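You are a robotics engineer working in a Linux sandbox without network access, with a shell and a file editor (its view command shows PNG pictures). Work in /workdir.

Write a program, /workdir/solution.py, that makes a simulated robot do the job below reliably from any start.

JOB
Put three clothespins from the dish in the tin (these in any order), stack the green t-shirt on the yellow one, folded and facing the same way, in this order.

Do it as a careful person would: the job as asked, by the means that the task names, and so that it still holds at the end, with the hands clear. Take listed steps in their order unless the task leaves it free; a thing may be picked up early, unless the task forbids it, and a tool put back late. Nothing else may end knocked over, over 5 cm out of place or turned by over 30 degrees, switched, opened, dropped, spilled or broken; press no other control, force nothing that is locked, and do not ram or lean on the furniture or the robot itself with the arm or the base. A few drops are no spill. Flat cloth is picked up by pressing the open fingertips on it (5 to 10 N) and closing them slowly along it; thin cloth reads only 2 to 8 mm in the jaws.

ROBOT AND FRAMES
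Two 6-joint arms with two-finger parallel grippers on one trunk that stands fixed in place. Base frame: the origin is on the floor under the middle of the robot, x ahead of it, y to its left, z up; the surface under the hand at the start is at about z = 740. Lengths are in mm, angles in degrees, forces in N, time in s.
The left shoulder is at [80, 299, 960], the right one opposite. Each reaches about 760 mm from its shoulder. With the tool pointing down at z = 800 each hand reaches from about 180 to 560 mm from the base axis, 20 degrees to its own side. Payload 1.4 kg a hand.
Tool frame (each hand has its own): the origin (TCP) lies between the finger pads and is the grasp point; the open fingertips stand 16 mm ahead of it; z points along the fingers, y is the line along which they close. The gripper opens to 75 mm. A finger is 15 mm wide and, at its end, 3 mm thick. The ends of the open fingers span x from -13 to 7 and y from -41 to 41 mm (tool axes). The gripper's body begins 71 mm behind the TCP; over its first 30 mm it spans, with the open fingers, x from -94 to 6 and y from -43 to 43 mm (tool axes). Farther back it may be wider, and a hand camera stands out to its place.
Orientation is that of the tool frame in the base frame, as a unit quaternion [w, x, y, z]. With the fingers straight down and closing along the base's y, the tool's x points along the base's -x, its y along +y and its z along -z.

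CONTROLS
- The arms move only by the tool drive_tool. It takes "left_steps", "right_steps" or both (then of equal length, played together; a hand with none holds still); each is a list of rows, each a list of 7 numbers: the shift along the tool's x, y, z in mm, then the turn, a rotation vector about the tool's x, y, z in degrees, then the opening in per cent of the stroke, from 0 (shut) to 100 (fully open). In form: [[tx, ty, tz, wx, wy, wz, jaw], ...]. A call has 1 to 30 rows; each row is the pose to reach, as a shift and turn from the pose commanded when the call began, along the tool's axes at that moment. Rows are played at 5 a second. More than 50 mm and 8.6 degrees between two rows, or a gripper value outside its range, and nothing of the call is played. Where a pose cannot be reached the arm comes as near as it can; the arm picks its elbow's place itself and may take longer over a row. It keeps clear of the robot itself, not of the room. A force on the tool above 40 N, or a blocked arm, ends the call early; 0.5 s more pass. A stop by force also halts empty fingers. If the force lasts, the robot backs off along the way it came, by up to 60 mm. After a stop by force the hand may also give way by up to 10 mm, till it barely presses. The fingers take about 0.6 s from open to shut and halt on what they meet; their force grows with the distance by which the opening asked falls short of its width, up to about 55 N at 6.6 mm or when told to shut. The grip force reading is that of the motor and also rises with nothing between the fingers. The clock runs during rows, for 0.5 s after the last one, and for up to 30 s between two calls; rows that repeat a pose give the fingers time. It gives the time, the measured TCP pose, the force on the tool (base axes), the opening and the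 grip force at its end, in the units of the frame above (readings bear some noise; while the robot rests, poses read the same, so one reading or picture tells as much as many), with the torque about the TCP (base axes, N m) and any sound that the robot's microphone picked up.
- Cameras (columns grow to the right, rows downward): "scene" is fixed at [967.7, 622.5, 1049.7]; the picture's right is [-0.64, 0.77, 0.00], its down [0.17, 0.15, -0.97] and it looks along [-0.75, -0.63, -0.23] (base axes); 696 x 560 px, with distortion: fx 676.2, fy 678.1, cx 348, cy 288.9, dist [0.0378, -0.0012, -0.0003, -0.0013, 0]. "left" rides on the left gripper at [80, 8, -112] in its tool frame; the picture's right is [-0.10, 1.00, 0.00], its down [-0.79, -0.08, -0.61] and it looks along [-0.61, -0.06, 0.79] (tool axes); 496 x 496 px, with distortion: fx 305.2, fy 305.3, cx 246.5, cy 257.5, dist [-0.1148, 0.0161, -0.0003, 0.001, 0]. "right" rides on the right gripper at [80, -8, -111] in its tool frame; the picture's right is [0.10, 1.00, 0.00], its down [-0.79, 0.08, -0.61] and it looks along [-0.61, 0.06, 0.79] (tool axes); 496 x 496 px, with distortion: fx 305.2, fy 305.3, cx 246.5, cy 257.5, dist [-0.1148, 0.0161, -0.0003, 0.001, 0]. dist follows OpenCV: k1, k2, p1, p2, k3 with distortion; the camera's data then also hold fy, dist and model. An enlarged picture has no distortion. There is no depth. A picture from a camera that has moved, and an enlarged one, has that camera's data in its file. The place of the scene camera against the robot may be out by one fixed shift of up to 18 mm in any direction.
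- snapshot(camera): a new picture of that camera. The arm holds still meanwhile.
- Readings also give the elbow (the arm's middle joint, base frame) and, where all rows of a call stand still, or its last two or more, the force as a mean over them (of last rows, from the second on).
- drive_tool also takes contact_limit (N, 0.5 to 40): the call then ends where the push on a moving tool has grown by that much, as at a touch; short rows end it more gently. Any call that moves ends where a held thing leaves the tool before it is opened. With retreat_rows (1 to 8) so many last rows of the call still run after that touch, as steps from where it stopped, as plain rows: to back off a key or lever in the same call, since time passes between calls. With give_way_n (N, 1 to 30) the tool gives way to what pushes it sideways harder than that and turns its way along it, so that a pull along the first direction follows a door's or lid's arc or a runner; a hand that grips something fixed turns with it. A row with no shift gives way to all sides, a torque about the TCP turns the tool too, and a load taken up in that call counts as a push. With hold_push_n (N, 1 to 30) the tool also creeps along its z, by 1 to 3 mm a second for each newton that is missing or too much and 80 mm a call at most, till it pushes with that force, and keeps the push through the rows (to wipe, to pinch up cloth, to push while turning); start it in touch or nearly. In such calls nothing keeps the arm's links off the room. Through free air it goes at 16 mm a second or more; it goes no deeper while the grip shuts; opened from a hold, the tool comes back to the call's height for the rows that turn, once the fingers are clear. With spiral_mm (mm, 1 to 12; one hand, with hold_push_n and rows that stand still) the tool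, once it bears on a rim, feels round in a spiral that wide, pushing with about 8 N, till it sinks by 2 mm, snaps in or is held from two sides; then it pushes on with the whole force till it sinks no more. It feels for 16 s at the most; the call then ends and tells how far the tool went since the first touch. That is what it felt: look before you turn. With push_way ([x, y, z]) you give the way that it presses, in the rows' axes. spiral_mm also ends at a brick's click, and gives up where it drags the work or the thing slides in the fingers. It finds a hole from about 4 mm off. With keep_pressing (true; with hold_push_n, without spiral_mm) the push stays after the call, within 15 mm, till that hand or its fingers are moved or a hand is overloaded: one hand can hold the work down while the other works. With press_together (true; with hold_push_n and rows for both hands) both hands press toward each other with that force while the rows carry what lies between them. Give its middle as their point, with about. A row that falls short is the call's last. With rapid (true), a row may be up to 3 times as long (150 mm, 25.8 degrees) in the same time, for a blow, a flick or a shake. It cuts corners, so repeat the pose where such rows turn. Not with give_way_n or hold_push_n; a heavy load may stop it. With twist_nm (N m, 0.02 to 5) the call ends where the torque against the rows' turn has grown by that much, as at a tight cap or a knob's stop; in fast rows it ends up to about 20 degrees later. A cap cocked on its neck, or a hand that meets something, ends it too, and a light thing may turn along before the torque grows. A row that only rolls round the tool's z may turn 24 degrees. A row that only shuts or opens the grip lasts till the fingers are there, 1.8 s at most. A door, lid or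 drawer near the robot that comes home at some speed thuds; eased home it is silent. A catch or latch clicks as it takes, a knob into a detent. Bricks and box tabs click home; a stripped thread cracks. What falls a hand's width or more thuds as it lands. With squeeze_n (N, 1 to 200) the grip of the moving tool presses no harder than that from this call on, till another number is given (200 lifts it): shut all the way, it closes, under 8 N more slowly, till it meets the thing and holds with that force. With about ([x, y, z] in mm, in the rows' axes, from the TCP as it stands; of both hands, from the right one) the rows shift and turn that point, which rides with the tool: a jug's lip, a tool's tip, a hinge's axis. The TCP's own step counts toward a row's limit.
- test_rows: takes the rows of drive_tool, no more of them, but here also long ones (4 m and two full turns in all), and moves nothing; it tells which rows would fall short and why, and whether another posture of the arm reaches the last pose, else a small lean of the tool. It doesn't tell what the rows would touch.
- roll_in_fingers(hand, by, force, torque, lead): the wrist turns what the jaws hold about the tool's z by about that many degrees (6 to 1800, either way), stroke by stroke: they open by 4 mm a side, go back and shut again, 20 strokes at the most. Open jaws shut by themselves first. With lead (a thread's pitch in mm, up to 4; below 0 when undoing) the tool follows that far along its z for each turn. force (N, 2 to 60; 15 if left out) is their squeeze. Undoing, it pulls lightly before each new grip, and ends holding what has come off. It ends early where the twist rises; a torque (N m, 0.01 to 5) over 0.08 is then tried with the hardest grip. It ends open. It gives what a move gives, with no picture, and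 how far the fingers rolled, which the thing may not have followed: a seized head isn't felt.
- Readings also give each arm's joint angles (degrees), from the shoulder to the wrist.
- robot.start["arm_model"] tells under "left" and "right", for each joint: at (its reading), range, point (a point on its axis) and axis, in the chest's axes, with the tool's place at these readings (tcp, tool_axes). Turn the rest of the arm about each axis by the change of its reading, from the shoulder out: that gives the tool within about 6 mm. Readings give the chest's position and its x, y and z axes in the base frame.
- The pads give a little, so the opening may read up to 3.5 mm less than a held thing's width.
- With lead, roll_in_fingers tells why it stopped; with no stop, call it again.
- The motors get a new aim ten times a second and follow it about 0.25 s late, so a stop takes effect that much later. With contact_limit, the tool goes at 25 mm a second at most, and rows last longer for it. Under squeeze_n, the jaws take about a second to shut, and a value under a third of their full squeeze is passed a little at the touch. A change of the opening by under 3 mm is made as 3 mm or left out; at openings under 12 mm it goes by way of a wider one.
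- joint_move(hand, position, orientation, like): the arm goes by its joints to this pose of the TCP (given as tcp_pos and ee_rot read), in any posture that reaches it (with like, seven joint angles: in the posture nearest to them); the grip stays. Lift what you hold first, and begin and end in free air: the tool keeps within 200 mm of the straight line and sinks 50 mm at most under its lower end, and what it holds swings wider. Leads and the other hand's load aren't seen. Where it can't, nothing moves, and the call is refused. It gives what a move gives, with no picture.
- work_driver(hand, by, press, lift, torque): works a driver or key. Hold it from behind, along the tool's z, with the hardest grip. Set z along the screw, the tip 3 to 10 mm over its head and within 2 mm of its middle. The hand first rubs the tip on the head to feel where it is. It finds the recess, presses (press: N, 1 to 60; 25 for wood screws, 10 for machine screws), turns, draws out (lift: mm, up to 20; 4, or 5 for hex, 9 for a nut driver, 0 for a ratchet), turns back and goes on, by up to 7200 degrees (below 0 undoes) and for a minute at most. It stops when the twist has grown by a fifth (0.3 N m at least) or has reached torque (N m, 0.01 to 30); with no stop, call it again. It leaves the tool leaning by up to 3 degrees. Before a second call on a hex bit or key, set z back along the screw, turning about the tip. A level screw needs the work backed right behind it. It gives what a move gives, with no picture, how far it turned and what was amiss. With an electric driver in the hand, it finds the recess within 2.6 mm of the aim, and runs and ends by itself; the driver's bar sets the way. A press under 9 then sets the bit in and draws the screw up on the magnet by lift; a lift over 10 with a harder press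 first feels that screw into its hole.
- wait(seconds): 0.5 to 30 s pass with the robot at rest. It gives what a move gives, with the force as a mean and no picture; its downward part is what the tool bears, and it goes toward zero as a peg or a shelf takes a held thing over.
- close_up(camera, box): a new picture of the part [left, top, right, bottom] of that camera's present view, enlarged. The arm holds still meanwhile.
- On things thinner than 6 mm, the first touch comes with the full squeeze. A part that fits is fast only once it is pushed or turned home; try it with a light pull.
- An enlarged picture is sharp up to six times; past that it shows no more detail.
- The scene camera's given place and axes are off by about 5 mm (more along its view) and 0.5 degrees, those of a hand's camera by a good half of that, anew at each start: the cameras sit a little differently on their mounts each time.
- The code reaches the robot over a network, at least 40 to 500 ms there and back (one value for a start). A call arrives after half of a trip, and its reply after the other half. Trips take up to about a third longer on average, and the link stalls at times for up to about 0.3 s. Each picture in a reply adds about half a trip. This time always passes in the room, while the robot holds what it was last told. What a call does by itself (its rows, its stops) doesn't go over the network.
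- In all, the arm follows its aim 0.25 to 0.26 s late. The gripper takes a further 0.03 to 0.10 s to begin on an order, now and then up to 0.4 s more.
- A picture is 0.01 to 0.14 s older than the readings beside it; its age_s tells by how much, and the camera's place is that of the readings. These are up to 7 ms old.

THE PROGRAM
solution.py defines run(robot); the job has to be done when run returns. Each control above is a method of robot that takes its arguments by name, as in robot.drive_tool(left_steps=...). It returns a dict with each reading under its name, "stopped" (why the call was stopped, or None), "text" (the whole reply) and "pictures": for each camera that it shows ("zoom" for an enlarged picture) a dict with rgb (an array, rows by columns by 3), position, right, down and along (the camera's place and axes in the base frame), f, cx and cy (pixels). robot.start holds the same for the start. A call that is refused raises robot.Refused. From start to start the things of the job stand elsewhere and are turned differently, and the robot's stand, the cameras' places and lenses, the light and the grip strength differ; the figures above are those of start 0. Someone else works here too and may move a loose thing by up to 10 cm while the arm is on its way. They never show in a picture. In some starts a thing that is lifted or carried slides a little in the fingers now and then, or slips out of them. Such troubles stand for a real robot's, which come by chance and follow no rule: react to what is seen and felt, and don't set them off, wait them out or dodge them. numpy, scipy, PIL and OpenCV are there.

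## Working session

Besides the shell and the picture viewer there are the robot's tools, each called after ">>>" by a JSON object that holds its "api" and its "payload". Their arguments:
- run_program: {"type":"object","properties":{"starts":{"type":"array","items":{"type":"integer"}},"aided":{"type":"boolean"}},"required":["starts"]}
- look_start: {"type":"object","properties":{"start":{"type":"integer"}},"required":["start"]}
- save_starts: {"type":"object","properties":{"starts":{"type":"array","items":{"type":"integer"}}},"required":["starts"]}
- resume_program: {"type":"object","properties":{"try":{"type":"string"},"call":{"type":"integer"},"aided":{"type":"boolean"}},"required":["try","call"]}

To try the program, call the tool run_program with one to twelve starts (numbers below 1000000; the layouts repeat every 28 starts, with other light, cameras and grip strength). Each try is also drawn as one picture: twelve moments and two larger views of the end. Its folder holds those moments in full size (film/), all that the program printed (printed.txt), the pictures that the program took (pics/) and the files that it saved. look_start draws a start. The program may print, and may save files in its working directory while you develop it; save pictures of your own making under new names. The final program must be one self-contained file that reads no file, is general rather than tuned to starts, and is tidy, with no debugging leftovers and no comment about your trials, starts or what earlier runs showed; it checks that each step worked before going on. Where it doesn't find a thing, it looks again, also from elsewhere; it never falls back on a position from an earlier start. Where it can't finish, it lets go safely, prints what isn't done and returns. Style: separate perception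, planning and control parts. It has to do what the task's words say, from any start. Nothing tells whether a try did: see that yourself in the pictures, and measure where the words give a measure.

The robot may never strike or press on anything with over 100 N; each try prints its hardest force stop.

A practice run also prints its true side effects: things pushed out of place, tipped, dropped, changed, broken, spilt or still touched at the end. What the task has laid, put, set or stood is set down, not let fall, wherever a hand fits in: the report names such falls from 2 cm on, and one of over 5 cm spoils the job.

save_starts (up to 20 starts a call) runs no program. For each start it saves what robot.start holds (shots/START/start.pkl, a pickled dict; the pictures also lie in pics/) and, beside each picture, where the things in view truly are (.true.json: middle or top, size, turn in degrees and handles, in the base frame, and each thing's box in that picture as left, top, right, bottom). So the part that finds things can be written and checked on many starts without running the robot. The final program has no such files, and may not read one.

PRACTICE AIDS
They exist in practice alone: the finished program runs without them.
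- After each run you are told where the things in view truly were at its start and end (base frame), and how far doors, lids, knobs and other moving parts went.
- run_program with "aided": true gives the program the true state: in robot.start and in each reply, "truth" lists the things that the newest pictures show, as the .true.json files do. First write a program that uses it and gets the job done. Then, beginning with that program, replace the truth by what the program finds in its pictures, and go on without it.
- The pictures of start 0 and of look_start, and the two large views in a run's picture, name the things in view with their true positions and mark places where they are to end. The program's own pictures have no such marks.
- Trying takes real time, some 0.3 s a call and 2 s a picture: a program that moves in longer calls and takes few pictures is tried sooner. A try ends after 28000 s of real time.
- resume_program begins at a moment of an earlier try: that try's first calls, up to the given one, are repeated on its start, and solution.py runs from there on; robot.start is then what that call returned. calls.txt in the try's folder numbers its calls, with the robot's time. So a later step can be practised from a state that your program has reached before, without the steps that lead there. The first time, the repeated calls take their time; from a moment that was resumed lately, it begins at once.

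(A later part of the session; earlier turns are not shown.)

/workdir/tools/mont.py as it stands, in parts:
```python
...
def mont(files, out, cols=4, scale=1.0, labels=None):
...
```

>>> {"api": "run_program", "payload": {"starts": [7,8,11,13,16,17,18,21,22,24,14,26], "aided": true}}

```text
start 7: the program ran to its end; ended at 852 s after 460 calls; force stops 0; side effects: none; picture: runs/025_start7/film.png
truly, at the start (base frame, mm): clothespin middle [614.0, 397.0, 752.0], turned -76.0 degrees; wash tin top [381.0, 329.0, 744.0], turned -95.0 degrees; clothespin middle [564.0, 384.0, 752.0], turned -76.0 degrees; clothespin middle [513.0, 372.0, 752.0], turned -76.0 degrees; green t-shirt middle [490.0, 67.0, 775.0], its own corners (two of the hem, then the upper outer ends) [[483.0, 23.0, 741.0], [463.0, 73.0, 742.0], [481.0, 182.0, 741.0], [548.0, 27.0, 741.0]], the middle of its top edge [491.0, 96.0, 796.0], 18% lying open; tin middle [381.0, 329.0, 762.0], turned -95.0 degrees; folded yellow t-shirt middle [433.0, -295.0, 771.0], turned -89.0 degrees; dish middle [564.0, 384.0, 744.0], turned -76.0 degrees; folded blue t-shirt middle [432.0, -292.0, 750.0], turned -91.0 degrees
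truly, at the end (base frame, mm): clothespin middle [374.0, 304.0, 752.0], turned -4.0 degrees; clothespin middle [380.0, 360.0, 752.0], turned -6.0 degrees; clothespin middle [374.0, 332.0, 752.0], turned 176.0 degrees; green t-shirt middle [405.0, -308.0, 798.0], its own corners (two of the hem, then the upper outer ends) [[454.0, -276.0, 790.0], [460.0, -346.0, 788.0], [401.0, -341.0, 800.0], [454.0, -247.0, 794.0]], the middle of its top edge [548.0, -304.0, 783.0], 29% lying open; tin middle [381.0, 329.0, 762.0], turned -95.0 degrees; folded yellow t-shirt middle [433.0, -295.0, 771.0], turned -89.0 degrees; folded blue t-shirt middle [432.0, -292.0, 750.0], turned -91.0 degrees; dish middle [569.0, 386.0, 744.0], turned -76.0 degrees
[234] Folding again: the green t-shirt's edges are not on the pile's.

start 8: the program ran to its end; ended at 902 s after 534 calls; force stops 7, the hardest at 45 N; side effects: wash tee is still touched; picture: runs/025_start8/film.png
truly, at the start (base frame, mm): clothespin middle [605.0, 312.0, 752.0], turned -89.0 degrees; wash tin top [372.0, 250.0, 744.0], turned -69.0 degrees; clothespin middle [501.0, 311.0, 752.0], turned -89.0 degrees; clothespin middle [553.0, 312.0, 752.0], turned -89.0 degrees; green t-shirt middle [487.0, -29.0, 772.0], its own corners (two of the hem, then the upper outer ends) [[566.0, -25.0, 741.0], [494.0, -34.0, 741.0], [438.0, 69.0, 741.0], [542.0, -106.0, 741.0]], the middle of its top edge [403.0, -7.0, 745.0], 21% lying open; tin middle [372.0, 250.0, 762.0], turned -69.0 degrees; dish middle [553.0, 312.0, 744.0], turned -89.0 degrees
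truly, at the end (base frame, mm): green t-shirt middle [448.0, -47.0, 747.0], its own corners (two of the hem, then the upper outer ends) [[641.0, -6.0, 748.0], [657.0, -27.0, 755.0], [423.0, -206.0, 741.0], [336.0, 151.0, 748.0]], the middle of its top edge [255.0, -90.0, 734.0], 68% lying open; tin middle [371.0, 250.0, 762.0], turned -69.0 degrees; dish middle [561.0, 311.0, 744.0], turned -88.0 degrees; washing basket middle [749.0, -431.0, 790.0], turned -90.0 degrees
[162] Trying again: a move was stopped: stopped in row 5 (left hand): the force on the tool passed its limit at 40 N (the readings are from after the stop); the commanded pose is now the measured one.
[276] Trying again: a move was stopped: stopped in row 5 (left hand): the force on the tool passed its limit at 45 N (the readings are from after the stop); the commanded pose is now the measured one.
[288] Trying again: a move was stopped: stopped in row 5 (left hand): the force on the tool passed its limit at 40 N (the readings are from after the stop); the commanded pose is now the measured one.
[300] Trying again: a move was stopped: stopped in row 5 (left hand): the force on the tool passed its limit at 40 N (the readings are from after the stop); the commanded pose is now the measured one.
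[434] Trying again: a pinch caught no cloth.
[496] Trying again: a pinch caught no cloth.
[513] Trying again: a pinch caught no cloth.
ns)
                    ~~~~~~~~~~~~~~~~~~~~~^^^^^^^^^^^^^^^^^^^^
  File "solution.py", line 1927, in call
    if s.last['time_s'] - s.start['time_s'] > CAP[0]: raise RuntimeError('time cap')
                                                      ^^^^^^^^^^^^^^^^^^^^^^^^^^^^^^
RuntimeError: time cap

start 11: the program ran to its end; ended at 902 s after 568 calls; force stops 0; side effects: none; picture: runs/025_start11/film.png
truly, at the start (base frame, mm): clothespin middle [595.0, 370.0, 752.0], turned -93.0 degrees; wash tin top [380.0, 370.0, 744.0], turned -90.0 degrees; clothespin middle [491.0, 376.0, 752.0], turned -93.0 degrees; clothespin middle [543.0, 373.0, 752.0], turned -93.0 degrees; green t-shirt middle [490.0, 93.0, 775.0], its own corners (two of the hem, then the upper outer ends) [[497.0, 137.0, 741.0], [517.0, 87.0, 742.0], [499.0, -23.0, 741.0], [432.0, 132.0, 741.0]], the middle of its top edge [489.0, 63.0, 797.0], 18% lying open; tin middle [380.0, 370.0, 762.0], turned -90.0 degrees; dish middle [543.0, 373.0, 744.0], turned -93.0 degrees; folded yellow t-shirt middle [430.0, -270.0, 771.0], turned -86.0 degrees; folded blue t-shirt middle [430.0, -265.0, 750.0], turned -88.0 degrees
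truly, at the end (base frame, mm): clothespin middle [375.0, 342.0, 752.0], turned 177.0 degrees; wash tin top [380.0, 370.0, 744.0], turned -90.0 degrees; clothespin middle [375.0, 400.0, 752.0], turned 179.0 degrees; clothespin middle [374.0, 369.0, 752.0], turned -1.0 degrees; green t-shirt middle [390.0, 81.0, 748.0], its own corners (two of the hem, then the upper outer ends) [[592.0, -64.0, 742.0], [565.0, 243.0, 752.0], [299.0, 282.0, 751.0], [304.0, -144.0, 760.0]], the middle of its top edge [397.0, 85.0, 746.0], 65% lying open; tin middle [380.0, 370.0, 762.0], turned -90.0 degrees; folded yellow t-shirt middle [430.0, -270.0, 771.0], turned -86.0 degrees; dish middle [561.0, 370.0, 744.0], turned -93.0 degrees; folded blue t-shirt middle [430.0, -265.0, 750.0], turned -88.0 degrees; washing basket middle [726.0, -254.0, 790.0], turned -85.0 degrees
[368] Folding again: the green t-shirt's front does not show in the middle.
[481] Trying again: the t-shirt is not folded to size.
["pictures"][hand]
              ~~~~~~~~~~~~~~~~~~~^^^^^^^^^^^^^
  File "solution.py", line 1927, in call
    if s.last['time_s'] - s.start['time_s'] > CAP[0]: raise RuntimeError('time cap')
                                                      ^^^^^^^^^^^^^^^^^^^^^^^^^^^^^^
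RuntimeError: time cap

start 13: the program ran to its end; ended at 902 s after 553 calls; force stops 8, the hardest at 40 N; side effects: none; picture: runs/025_start13/film.png
truly, at the start (base frame, mm): clothespin middle [505.0, 314.0, 752.0], turned -102.0 degrees; wash tin top [380.0, 301.0, 744.0], turned -98.0 degrees; clothespin middle [556.0, 302.0, 752.0], turned -102.0 degrees; clothespin middle [607.0, 291.0, 752.0], turned -102.0 degrees; green t-shirt middle [487.0, -29.0, 772.0], its own corners (two of the hem, then the upper outer ends) [[566.0, -25.0, 741.0], [494.0, -34.0, 741.0], [438.0, 69.0, 741.0], [542.0, -106.0, 741.0]], the middle of its top edge [403.0, -7.0, 745.0], 21% lying open; tin middle [380.0, 301.0, 762.0], turned -98.0 degrees; dish middle [556.0, 302.0, 744.0], turned -102.0 degrees
truly, at the end (base frame, mm): clothespin middle [373.0, 270.0, 752.0], turned 171.0 degrees; wash tin top [380.0, 301.0, 744.0], turned -98.0 degrees; clothespin middle [380.0, 327.0, 752.0], turned 171.0 degrees; clothespin middle [374.0, 299.0, 752.0], turned -6.0 degrees; green t-shirt middle [444.0, 12.0, 743.0], its own corners (two of the hem, then the upper outer ends) [[671.0, -139.0, 742.0], [666.0, 167.0, 743.0], [302.0, 192.0, 741.0], [339.0, -219.0, 741.0]], the middle of its top edge [256.0, 15.0, 718.0], 93% lying open; tin middle [380.0, 301.0, 762.0], turned -98.0 degrees; folded yellow t-shirt middle [445.0, -403.0, 771.0], turned -81.0 degrees; folded blue t-shirt middle [446.0, -397.0, 750.0], turned -82.0 degrees
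[52] Trying again: a move was stopped: stopped in row 6 (left hand): the held thing left the tool; the commanded pose is now the measured one.
[115] Trying again: a pinch caught no cloth.
[228] Trying again: a pinch caught no cloth.
[246] Trying again: a pinch caught no cloth.
[264] Trying again: a pinch caught no cloth.
[447] Folding again: the green t-shirt's edges are not on the pile's.
["pictures"][hand]
              ~~~~~~~~~~~~~~~~~~~^^^^^^^^^^^^^
  File "solution.py", line 1927, in call
    if s.last['time_s'] - s.start['time_s'] > CAP[0]: raise RuntimeError('time cap')
                                                      ^^^^^^^^^^^^^^^^^^^^^^^^^^^^^^
RuntimeError: time cap

start 16: the program ran to its end; ended at 903 s after 527 calls; force stops 0; side effects: wash tee is still touched; picture: runs/025_start16/film.png
truly, at the start (base frame, mm): clothespin middle [569.0, 184.0, 752.0], turned -97.0 degrees; wash tin top [387.0, 183.0, 744.0], turned -91.0 degrees; clothespin middle [517.0, 190.0, 752.0], turned -97.0 degrees; clothespin middle [620.0, 177.0, 752.0], turned -97.0 degrees; green t-shirt middle [487.0, -79.0, 772.0], its own corners (two of the hem, then the upper outer ends) [[566.0, -75.0, 741.0], [494.0, -84.0, 741.0], [438.0, 19.0, 741.0], [542.0, -156.0, 741.0]], the middle of its top edge [403.0, -57.0, 745.0], 21% lying open; tin middle [387.0, 183.0, 762.0], turned -91.0 degrees
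truly, at the end (base frame, mm): clothespin middle [385.0, 149.0, 752.0], turned -3.0 degrees; clothespin middle [384.0, 208.0, 752.0], turned -179.0 degrees; clothespin middle [390.0, 176.0, 752.0], turned 0.0 degrees; green t-shirt middle [451.0, 15.0, 1169.0], its own corners (two of the hem, then the upper outer ends) [[442.0, -23.0, 1099.0], [549.0, -12.0, 952.0], [408.0, 52.0, 967.0], [435.0, 2.0, 1426.0]], the middle of its top edge [404.0, -35.0, 1180.0], 14% lying open; folded yellow t-shirt middle [439.0, -447.0, 771.0], turned -86.0 degrees; folded blue t-shirt middle [439.0, -446.0, 750.0], turned -87.0 degrees
[328] Folding again: the green t-shirt is not folded to the pile's size.
[467] Trying again: the left arm does not reach [298.  68. 840.].
ns)
                    ~~~~~~~~~~~~~~~~~~~~~^^^^^^^^^^^^^^^^^^^^
  File "solution.py", line 1927, in call
    if s.last['time_s'] - s.start['time_s'] > CAP[0]: raise RuntimeError('time cap')
                                                      ^^^^^^^^^^^^^^^^^^^^^^^^^^^^^^
RuntimeError: time cap

start 17: the program ran to its end; ended at 584 s after 349 calls; force stops 0; side effects: none; picture: runs/025_start17/film.png
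truly, at the start (base frame, mm): clothespin middle [515.0, 261.0, 752.0], turned -112.0 degrees; wash tin top [387.0, 285.0, 744.0], turned -89.0 degrees; clothespin middle [563.0, 242.0, 752.0], turned -112.0 degrees; clothespin middle [612.0, 222.0, 752.0], turned -112.0 degrees; green t-shirt middle [487.0, -29.0, 772.0], its own corners (two of the hem, then the upper outer ends) [[566.0, -25.0, 741.0], [494.0, -34.0, 741.0], [438.0, 69.0, 741.0], [542.0, -106.0, 741.0]], the middle of its top edge [403.0, -7.0, 745.0], 21% lying open; tin middle [387.0, 285.0, 762.0], turned -89.0 degrees; folded yellow t-shirt middle [430.0, -394.0, 771.0], turned -90.0 degrees; folded blue t-shirt middle [428.0, -391.0, 750.0], turned -92.0 degrees
truly, at the end (base frame, mm): clothespin middle [381.0, 316.0, 752.0], turned -179.0 degrees; clothespin middle [386.0, 287.0, 752.0], turned 1.0 degrees; green t-shirt middle [412.0, -392.0, 797.0], its own corners (two of the hem, then the upper outer ends) [[488.0, -350.0, 787.0], [464.0, -433.0, 793.0], [406.0, -461.0, 796.0], [460.0, -388.0, 787.0]], the middle of its top edge [548.0, -391.0, 781.0], 29% lying open; folded yellow t-shirt middle [430.0, -389.0, 771.0], turned -89.0 degrees; tin middle [387.0, 285.0, 762.0], turned -89.0 degrees; folded blue t-shirt middle [431.0, -388.0, 750.0], turned -90.0 degrees; dish middle [566.0, 240.0, 744.0], turned -111.0 degrees

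start 18: the program ran to its end; ended at 901 s after 516 calls; force stops 0; side effects: wash tee is still touched; picture: runs/025_start18/film.png
truly, at the start (base frame, mm): clothespin middle [561.0, 374.0, 752.0], turned -81.0 degrees; wash tin top [371.0, 334.0, 744.0], turned -78.0 degrees; clothespin middle [612.0, 381.0, 752.0], turned -81.0 degrees; clothespin middle [509.0, 366.0, 752.0], turned -81.0 degrees; green t-shirt middle [490.0, 93.0, 775.0], its own corners (two of the hem, then the upper outer ends) [[497.0, 137.0, 741.0], [517.0, 87.0, 742.0], [499.0, -23.0, 741.0], [432.0, 132.0, 741.0]], the middle of its top edge [489.0, 63.0, 797.0], 18% lying open; tin middle [371.0, 334.0, 762.0], turned -78.0 degrees; dish middle [561.0, 374.0, 744.0], turned -81.0 degrees; folded yellow t-shirt middle [433.0, -295.0, 771.0], turned -89.0 degrees; folded blue t-shirt middle [432.0, -292.0, 750.0], turned -91.0 degrees
truly, at the end (base frame, mm): clothespin middle [360.0, 365.0, 752.0], turned -167.0 degrees; clothespin middle [372.0, 312.0, 752.0], turned -169.0 degrees; clothespin middle [364.0, 338.0, 752.0], turned -168.0 degrees; green t-shirt middle [449.0, 7.0, 851.0], its own corners (two of the hem, then the upper outer ends) [[438.0, -22.0, 742.0], [323.0, -164.0, 742.0], [487.0, -87.0, 978.0], [453.0, 173.0, 1002.0]], the middle of its top edge [541.0, -2.0, 849.0], 32% lying open; folded yellow t-shirt middle [433.0, -295.0, 771.0], turned -89.0 degrees; folded blue t-shirt middle [432.0, -292.0, 750.0], turned -91.0 degrees; tin middle [372.0, 337.0, 762.0], turned -79.0 degrees; dish middle [564.0, 374.0, 744.0], turned -82.0 degrees; washing basket middle [738.0, -272.0, 790.0], turned -98.0 degrees
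[230] Folding again: the green t-shirt is not folded to the pile's size.
ns)
                    ~~~~~~~~~~~~~~~~~~~~~^^^^^^^^^^^^^^^^^^^^
  File "solution.py", line 1927, in call
    if s.last['time_s'] - s.start['time_s'] > CAP[0]: raise RuntimeError('time cap')
                                                      ^^^^^^^^^^^^^^^^^^^^^^^^^^^^^^
RuntimeError: time cap

start 21: the program ran to its end; ended at 641 s after 351 calls; force stops 0; side effects: none; picture: runs/025_start21/film.png
truly, at the start (base frame, mm): clothespin middle [560.0, 303.0, 752.0], turned -67.0 degrees; wash tin top [383.0, 300.0, 744.0], turned -91.0 degrees; clothespin middle [608.0, 324.0, 752.0], turned -67.0 degrees; clothespin middle [513.0, 283.0, 752.0], turned -67.0 degrees; green t-shirt middle [490.0, -33.0, 775.0], its own corners (two of the hem, then the upper outer ends) [[483.0, -77.0, 741.0], [463.0, -27.0, 742.0], [481.0, 82.0, 741.0], [548.0, -73.0, 741.0]], the middle of its top edge [491.0, -4.0, 796.0], 18% lying open; tin middle [383.0, 300.0, 762.0], turned -91.0 degrees; dish middle [560.0, 303.0, 744.0], turned -67.0 degrees
truly, at the end (base frame, mm): clothespin middle [387.0, 327.0, 752.0], turned 1.0 degrees; clothespin middle [378.0, 301.0, 752.0], turned 179.0 degrees; green t-shirt middle [412.0, -380.0, 796.0], its own corners (two of the hem, then the upper outer ends) [[491.0, -352.0, 793.0], [484.0, -431.0, 786.0], [430.0, -469.0, 790.0], [459.0, -381.0, 788.0]], the middle of its top edge [543.0, -363.0, 783.0], 28% lying open; tin middle [383.0, 300.0, 762.0], turned -91.0 degrees; folded yellow t-shirt middle [439.0, -379.0, 771.0], turned -90.0 degrees; folded blue t-shirt middle [438.0, -379.0, 750.0], turned -91.0 degrees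; dish middle [572.0, 309.0, 744.0], turned -68.0 degrees

start 22: the program ran to its end; ended at 550 s after 298 calls; force stops 1, the hardest at 40 N; side effects: none; picture: runs/025_start22/film.png
truly, at the start (base frame, mm): clothespin middle [504.0, 271.0, 752.0], turned -88.0 degrees; wash tin top [374.0, 305.0, 744.0], turned -91.0 degrees; clothespin middle [556.0, 273.0, 752.0], turned -88.0 degrees; clothespin middle [608.0, 276.0, 752.0], turned -88.0 degrees; green t-shirt middle [487.0, -29.0, 772.0], its own corners (two of the hem, then the upper outer ends) [[566.0, -25.0, 741.0], [494.0, -34.0, 741.0], [438.0, 69.0, 741.0], [542.0, -106.0, 741.0]], the middle of its top edge [403.0, -7.0, 745.0], 21% lying open; tin middle [374.0, 305.0, 762.0], turned -91.0 degrees; folded yellow t-shirt middle [433.0, -395.0, 771.0], turned -89.0 degrees; folded blue t-shirt middle [431.0, -392.0, 750.0], turned -91.0 degrees
truly, at the end (base frame, mm): clothespin middle [368.0, 281.0, 752.0], turned -1.0 degrees; clothespin middle [371.0, 334.0, 752.0], turned -1.0 degrees; clothespin middle [369.0, 309.0, 752.0], turned 179.0 degrees; green t-shirt middle [428.0, -408.0, 797.0], its own corners (two of the hem, then the upper outer ends) [[493.0, -361.0, 792.0], [479.0, -476.0, 784.0], [475.0, -394.0, 792.0], [482.0, -420.0, 803.0]], the middle of its top edge [554.0, -414.0, 781.0], 29% lying open; folded yellow t-shirt middle [436.0, -401.0, 771.0], turned -87.0 degrees; tin middle [374.0, 305.0, 762.0], turned -91.0 degrees; folded blue t-shirt middle [438.0, -400.0, 750.0], turned -88.0 degrees; dish middle [566.0, 275.0, 744.0], turned -88.0 degrees

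start 24: the program ran to its end; ended at 645 s after 339 calls; force stops 0; side effects: none; picture: runs/025_start24/film.png
truly, at the start (base frame, mm): clothespin middle [560.0, 231.0, 752.0], turned -101.0 degrees; wash tin top [380.0, 248.0, 744.0], turned -88.0 degrees; clothespin middle [611.0, 221.0, 752.0], turned -101.0 degrees; clothespin middle [509.0, 241.0, 752.0], turned -101.0 degrees; green t-shirt middle [493.0, -61.0, 772.0], its own corners (two of the hem, then the upper outer ends) [[414.0, -66.0, 741.0], [486.0, -57.0, 741.0], [542.0, -159.0, 741.0], [438.0, 16.0, 741.0]], the middle of its top edge [577.0, -83.0, 745.0], 20% lying open; tin middle [380.0, 248.0, 762.0], turned -88.0 degrees; dish middle [560.0, 231.0, 744.0], turned -101.0 degrees
truly, at the end (base frame, mm): clothespin middle [373.0, 276.0, 752.0], turned -176.0 degrees; clothespin middle [370.0, 249.0, 752.0], turned 3.0 degrees; green t-shirt middle [433.0, -407.0, 796.0], its own corners (two of the hem, then the upper outer ends) [[497.0, -346.0, 786.0], [466.0, -498.0, 786.0], [468.0, -397.0, 784.0], [504.0, -356.0, 790.0]], the middle of its top edge [564.0, -437.0, 781.0], 32% lying open; folded yellow t-shirt middle [446.0, -414.0, 771.0], turned -91.0 degrees; folded blue t-shirt middle [446.0, -414.0, 750.0], turned -92.0 degrees; tin middle [380.0, 248.0, 762.0], turned -88.0 degrees; dish middle [572.0, 230.0, 744.0], turned -101.0 degrees
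[116] Trying again: the t-shirt slipped out of a hand.

start 14: the program ran to its end; ended at 637 s after 379 calls; force stops 0; side effects: none; picture: runs/025_start14/film.png
truly, at the start (base frame, mm): clothespin middle [514.0, 254.0, 752.0], turned -95.0 degrees; wash tin top [376.0, 232.0, 744.0], turned -63.0 degrees; clothespin middle [566.0, 250.0, 752.0], turned -95.0 degrees; clothespin middle [618.0, 245.0, 752.0], turned -95.0 degrees; green t-shirt middle [490.0, -33.0, 775.0], its own corners (two of the hem, then the upper outer ends) [[483.0, -77.0, 741.0], [463.0, -27.0, 742.0], [481.0, 82.0, 741.0], [548.0, -73.0, 741.0]], the middle of its top edge [491.0, -4.0, 796.0], 18% lying open; tin middle [376.0, 232.0, 762.0], turned -63.0 degrees; dish middle [566.0, 250.0, 744.0], turned -95.0 degrees
truly, at the end (base frame, mm): clothespin middle [361.0, 257.0, 752.0], turned 28.0 degrees; clothespin middle [375.0, 230.0, 752.0], turned -154.0 degrees; green t-shirt middle [396.0, -397.0, 799.0], its own corners (two of the hem, then the upper outer ends) [[449.0, -399.0, 786.0], [445.0, -425.0, 790.0], [415.0, -490.0, 782.0], [421.0, -394.0, 796.0]], the middle of its top edge [536.0, -404.0, 791.0], 29% lying open; folded yellow t-shirt middle [435.0, -393.0, 771.0], turned -89.0 degrees; folded blue t-shirt middle [435.0, -392.0, 750.0], turned -90.0 degrees; tin middle [376.0, 232.0, 762.0], turned -63.0 degrees; dish middle [570.0, 249.0, 744.0], turned -96.0 degrees

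start 26: the program ran to its end; ended at 903 s after 494 calls; force stops 0; side effects: none; picture: runs/025_start26/film.png
truly, at the start (base frame, mm): clothespin middle [619.0, 155.0, 752.0], turned -86.0 degrees; wash tin top [367.0, 168.0, 744.0], turned -93.0 degrees; clothespin middle [515.0, 147.0, 752.0], turned -86.0 degrees; clothespin middle [567.0, 151.0, 752.0], turned -86.0 degrees; green t-shirt middle [490.0, -133.0, 775.0], its own corners (two of the hem, then the upper outer ends) [[483.0, -177.0, 741.0], [463.0, -127.0, 742.0], [480.0, -18.0, 741.0], [548.0, -173.0, 741.0]], the middle of its top edge [491.0, -104.0, 796.0], 18% lying open; tin middle [367.0, 168.0, 762.0], turned -93.0 degrees; dish middle [567.0, 151.0, 744.0], turned -86.0 degrees
truly, at the end (base frame, mm): clothespin middle [330.0, 143.0, 752.0], turned -2.0 degrees; wash tin top [331.0, 171.0, 744.0], turned -89.0 degrees; clothespin middle [334.0, 196.0, 752.0], turned -179.0 degrees; clothespin middle [328.0, 169.0, 752.0], turned -179.0 degrees; green t-shirt middle [383.0, -199.0, 750.0], its own corners (two of the hem, then the upper outer ends) [[388.0, -311.0, 751.0], [404.0, -131.0, 755.0], [334.0, 55.0, 743.0], [525.0, -363.0, 746.0]], the middle of its top edge [527.0, -116.0, 747.0], 57% lying open; folded yellow t-shirt middle [444.0, -472.0, 771.0], turned -81.0 degrees; folded blue t-shirt middle [444.0, -469.0, 750.0], turned -82.0 degrees; dish middle [572.0, 152.0, 744.0], turned -86.0 degrees; tin middle [331.0, 171.0, 762.0], turned -89.0 degrees; washing basket middle [757.0, -490.0, 790.0], turned -106.0 degrees
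[312] Folding again: the green t-shirt is not square.
[417] Trying again: the t-shirt's lowest corner was not caught.
[445] Trying again: the t-shirt slipped out of a hand.
["pictures"][hand]
              ~~~~~~~~~~~~~~~~~~~^^^^^^^^^^^^^
  File "solution.py", line 1927, in call
    if s.last['time_s'] - s.start['time_s'] > CAP[0]: raise RuntimeError('time cap')
                                                      ^^^^^^^^^^^^^^^^^^^^^^^^^^^^^^
RuntimeError: time cap
```

```bash
cd /workdir; cp -r src /tmp/src_025; for s in 7 8 11 13 16 17 18 21 22 24 14 26; do echo "== $s"; grep -E "^(HOLD|EDGE|SHAPE|CHECK|NECK|PRINT|SWAY)" runs/025_start$s/log.txt | cut -c1-170 | awk '/^HOLD/{printf "%s ", $2; next} {print}'; done; cat tools/seq.py tools/folds.py
```

```text
== 7
SWAY set()
None corner hem NECK 9 5
EDGE 24.8 [-20.   -9.8] [238.6 196.7] pile [ 426. -294.] 0.75
CHECK the green t-shirt's edges are not on the pile's SWAY set()
PRINT Folding again: the green t-shirt's edges are not on the pile's.
None None corner sleeves hem NECK 22 17
EDGE 17.3 [-11.4  -9.6] [240.8 193.1] pile [ 428. -294.] 1.0
SHAPE None [246.2 181.7] turn -6 jut 6.4 fill 0.9 print 3124.0 [-29.7  -2.7]
SHAPE None [246.2 181.7] turn -6 jut 6.4 fill 0.9 print 3124.0 [-29.7  -2.7]
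CHECK None SWAY set()
== 8
SWAY set()
None None corner sleeves PRINT Trying again: a move was stopped: stopped in row 5 (left hand): the force on the tool passed its limit at 40 N (the readings are from after the stop); the commanded
corner sleeves hem corner hem PRINT Trying again: a move was stopped: stopped in row 5 (left hand): the force on the tool passed its limit at 45 N (the readings are from after the stop); the commanded
hem PRINT Trying again: a move was stopped: stopped in row 5 (left hand): the force on the tool passed its limit at 40 N (the readings are from after the stop); the commanded
hem PRINT Trying again: a move was stopped: stopped in row 5 (left hand): the force on the tool passed its limit at 40 N (the readings are from after the stop); the commanded
hem corner sleeves hem sleeves hem PRINT Trying again: a pinch caught no cloth.
sleeves hem PRINT Trying again: a pinch caught no cloth.
PRINT Trying again: a pinch caught no cloth.
== 11
SWAY set()
None None corner sleeves hem corner hem sleeves hem NECK -13 -10
EDGE 19.1 [-5.7  9.5] [219.8 208.1] pile [ 424. -270.] 4.75
SHAPE the green t-shirt's front does not show in the middle [217.4 209.5] turn -1 jut 10.5 fill 0.81 print 2544.0 [-39.5  29.7]
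SHAPE the green t-shirt's front does not show in the middle [217.4 209.5] turn -1 jut 10.5 fill 0.81 print 2544.0 [-39.5  29.7]
CHECK the green t-shirt's front does not show in the middle SWAY set()
PRINT Folding again: the green t-shirt's front does not show in the middle.
None hem NECK 22 19
PRINT Trying again: the t-shirt is not folded to size.
None corner sleeves == 13
SWAY set()
PRINT Trying again: a move was stopped: stopped in row 6 (left hand): the held thing left the tool; the commanded pose is now the measured one.
None corner PRINT Trying again: a pinch caught no cloth.
sleeves hem corner diagonal hem PRINT Trying again: a pinch caught no cloth.
hem PRINT Trying again: a pinch caught no cloth.
hem PRINT Trying again: a pinch caught no cloth.
hem sleeves hem NECK 31 33
EDGE 26.0 [-17.8   1.7] [212.6 216. ] pile [ 426. -382.] 8.75
CHECK the green t-shirt's edges are not on the pile's SWAY set()
PRINT Folding again: the green t-shirt's edges are not on the pile's.
None corner sleeves hem == 16
SWAY set()
None None None hem sleeves hem NECK 10 4
EDGE 13.6 [-9.7 -5.6] [236.8 190.9] pile [ 424. -348.] 6.25
SHAPE None [238.4 189.6] turn -1 jut 6.6 fill 0.89 print 2316.0 [-29.  -16.6]
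SHAPE the green t-shirt is not folded to the pile's size [266.2 189.2] turn -3 jut 6.6 fill 0.86 print 2836.0 [-44.1 -15. ]
SHAPE the green t-shirt is not folded to the pile's size [266.2 189.2] turn -3 jut 6.6 fill 0.86 print 2836.0 [-44.1 -15. ]
CHECK the green t-shirt is not folded to the pile's size SWAY set()
PRINT Folding again: the green t-shirt is not folded to the pile's size.
None sleeves diagonal sleeves hem NECK -9 -18
PRINT Trying again: the left arm does not reach [298.  68. 840.].
None hem corner == 17
SWAY set()
None None hem corner hem sleeves hem NECK -17 -23
EDGE 7.0 [-2.5  2.8] [223.1 197.5] pile [ 424. -352.] 4.0
SHAPE None [224.  195.1] turn -4 jut 9.6 fill 0.9 print 2692.0 [-36.1   9.1]
SHAPE None [225. 195.] turn -4 jut 7.7 fill 0.9 print 2652.0 [-34.9   7.3]
SHAPE None [225. 195.] turn -4 jut 7.7 fill 0.9 print 2652.0 [-34.9   7.3]
CHECK None SWAY set()
== 18
SWAY set()
None corner hem NECK -16 -28
EDGE 21.8 [-12.4  -6.8] [236.1 218.9] pile [ 424. -298.] 0.75
SHAPE the green t-shirt is not folded to the pile's size [230.9 216.7] turn -4 jut 5.0 fill 0.91 print 2948.0 [-29.   21.1]
SHAPE the green t-shirt is not folded to the pile's size [230.9 216.7] turn -4 jut 5.0 fill 0.91 print 2948.0 [-29.   21.1]
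CHECK the green t-shirt is not folded to the pile's size SWAY set()
PRINT Folding again: the green t-shirt is not folded to the pile's size.
None None hem None corner hem diagonal sleeves corner sleeves corner sleeves == 21
SWAY set()
None hem corner sleeves corner sleeves hem NECK -7 -6
EDGE 11.3 [-10.9  -0.4] [228.3 201.8] pile [ 428. -348.] 1.75
SHAPE None [228.  201.6] turn -2 jut 11.5 fill 0.9 print 2796.0 [-41.6   4.4]
SHAPE None [225.9 200.3] turn -2 jut 12.9 fill 0.89 print 2628.0 [-41.5   6.2]
SHAPE None [225.9 200.3] turn -2 jut 12.9 fill 0.89 print 2628.0 [-41.5   6.2]
CHECK None SWAY set()
== 22
SWAY set()
None None hem sleeves hem NECK 1 -8
EDGE 12.3 [ 5.8 -5.4] [216.  199.1] pile [ 422. -366.] 4.0
SHAPE None [216.  198.5] turn -3 jut 6.5 fill 0.9 print 2596.0 [-39.2  -6.7]
SHAPE None [220.1 198.5] turn -3 jut 6.9 fill 0.9 print 2668.0 [-35.9  -7. ]
SHAPE None [220.1 198.5] turn -3 jut 6.9 fill 0.9 print 2668.0 [-35.9  -7. ]
CHECK None SWAY set()
== 24
SWAY set()
None corner PRINT Trying again: the t-shirt slipped out of a hand.
None None sleeves hem NECK 3 -3
EDGE 17.1 [-8.8  7.9] [230.7 207.5] pile [ 446. -332.] 0.75
SHAPE None [230.4 206.4] turn -1 jut 11.9 fill 0.92 print 3012.0 [-27.5 -11.8]
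SHAPE None [238.3 200.8] turn -6 jut 12.6 fill 0.91 print 3160.0 [-27.2 -10.4]
SHAPE None [238.3 200.8] turn -6 jut 12.6 fill 0.91 print 3160.0 [-27.2 -10.4]
CHECK None SWAY set()
== 14
SWAY set()
None hem corner sleeves corner diagonal sleeves hem NECK -15 -25
EDGE 16.9 [-14.8   2.9] [233.2 211.3] pile [ 428. -348.] 3.25
SHAPE None [231.3 198.8] turn -10 jut 10.8 fill 0.87 print 2352.0 [-32.4  16. ]
SHAPE None [229.8 201.9] turn -10 jut 6.9 fill 0.87 print 2372.0 [-33.   15.1]
SHAPE None [229.8 201.9] turn -10 jut 6.9 fill 0.87 print 2372.0 [-33.   15.1]
CHECK None SWAY set()
== 26
SWAY set()
None None corner sleeves hem NECK -13 -19
EDGE 21.0 [-19.5  -1.2] [232.1 210.1] pile [ 420. -362.] 11.25
SHAPE the green t-shirt is not square [219.2 212.6] turn 10 jut 18.0 fill 0.84 print 2676.0 [-38.1  19.2]
SHAPE the green t-shirt is not square [219.2 212.6] turn 10 jut 18.0 fill 0.84 print 2676.0 [-38.1  19.2]
CHECK the green t-shirt is not square SWAY set()
PRINT Folding again: the green t-shirt is not square.
None None corner PRINT Trying again: the t-shirt's lowest corner was not caught.
None PRINT Trying again: the t-shirt slipped out of a hand.
None hem """seq.py out size RUN...: the looks of each try with the hold chosen"""
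import sys,glob,cv2,re; sys.path.insert(0,'/workdir/tools'); from mont import mont
ims=[];L=[]; S=int(sys.argv[2])
key=lambda f:int(re.search(r'(\d+)',f.split('/')[-1]).group(1))
for R in sys.argv[3:]:
    info={}; cur=None
    for l in open(R+'/log.txt'):
        w=l.split()
        if not w: continue
        if w[0]=='LOOK' and w[1]!='none': cur=int(w[1]); info[cur]='#'+w[4]
        elif cur and w[0]=='HOLD': info[cur]+=' '+w[1]
        elif cur and w[0]=='TAUT': info[cur]+=' '+w[1]
        elif cur and w[0]=='PRINT' and 'stack' not in l: info[cur]+=' !'
    for f in sorted(glob.glob(R+'/top*.jpg'),key=key):
        ims.append(cv2.resize(cv2.imread(f)[20:],(S,S*300//320),interpolation=cv2.INTER_AREA)); L.append(f"{R.split('start')[1]}/{key(f)} {info.get(key(f),'')}")
mont(ims,sys.argv[1],1980//S,1.0,L)
"""folds.py out RUN...: strip, packet, hang, stack views"""
import sys,glob,cv2,re; sys.path.insert(0,'/workdir/tools'); from mont import mont
ims=[];L=[]
key=lambda f:int(re.search(r'(\d+)',f.split('/')[-1]).group(1))
for R in sys.argv[2:]:
    F=sorted(glob.glob(R+'/top*.jpg')+glob.glob(R+'/z*.jpg'),key=key)
    h=[i for i,f in enumerate(F) if 'fold_hem' in f]
    if not h: continue
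    pick=lambda t:([f for f in F[h[-1]:] if t in f] or [None])[-1]
    for f in [F[h[-1]-1] if h[-1] else None,F[h[-1]],pick('_stack.') and [f for f in F[h[-1]:] if re.search(r'top\d+_stack',f)][0],pick('hang'),pick('pile0'),pick('pile1')]:
        im=cv2.imread(f) if f else cv2.imread(F[0])*0
        k=310/im.shape[0]; im=cv2.resize(im,None,fx=k,fy=k,interpolation=cv2.INTER_AREA); c=im.shape[1]//2
        ims.append(im[:,max(c-165,0):c+165]); L.append(R.split('start')[1]+' '+(f.split('/')[-1][:-4] if f else ''))
mont(ims,sys.argv[1],6,1.0,L)
```

```bash
cd /workdir; cat > tools/folds.py <<'E'
"""folds.py out RUN...: per fold attempt: flat, hem corners folded, strip, packet, hang, stack views"""
import sys,glob,cv2,re,numpy as np; sys.path.insert(0,'/workdir/tools'); from mont import mont
ims=[];L=[]
key=lambda f:int(re.search(r'(\d+)',f.split('/')[-1]).group(1))
for R in sys.argv[2:]:
    F=sorted(glob.glob(R+'/top*.jpg')+glob.glob(R+'/z*.jpg'),key=key)
    H=[i for i,f in enumerate(F) if 'fold_sides' in f]
    for n,h in enumerate(H):
        G=F[h:(H[n+1]-1 if n+1<len(H) else None)]
        first=lambda t:([f for f in G if re.search(t,f)] or [None])[0]
        for f in [F[h-1],F[h],first('fold_hem'),first(r'top\d+_stack'),first('hang'),first('pile0'),first('pile1')]:
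            im=cv2.imread(f) if f else np.zeros((280,280,3),np.uint8)
            if f and '/top' in f: im=im[30:,15:-15]
            k=280/im.shape[0]; im=cv2.resize(im,None,fx=k,fy=k,interpolation=cv2.INTER_AREA); c=im.shape[1]//2
            ims.append(im[:,max(c-140,0):c+140]); L.append(R.split('start')[1]+' '+(f.split('/')[-1][:-4] if f else ''))
mont(ims,sys.argv[1],7,1.0,L)
E
python3 tools/folds.py v/a.jpg runs/025_start{7,11,13}; python3 tools/folds.py v/b.jpg runs/025_start{16,17,18,21};python3 tools/folds.py v/c.jpg runs/025_start{22,24,14,26}
```

```text
(no output)
```

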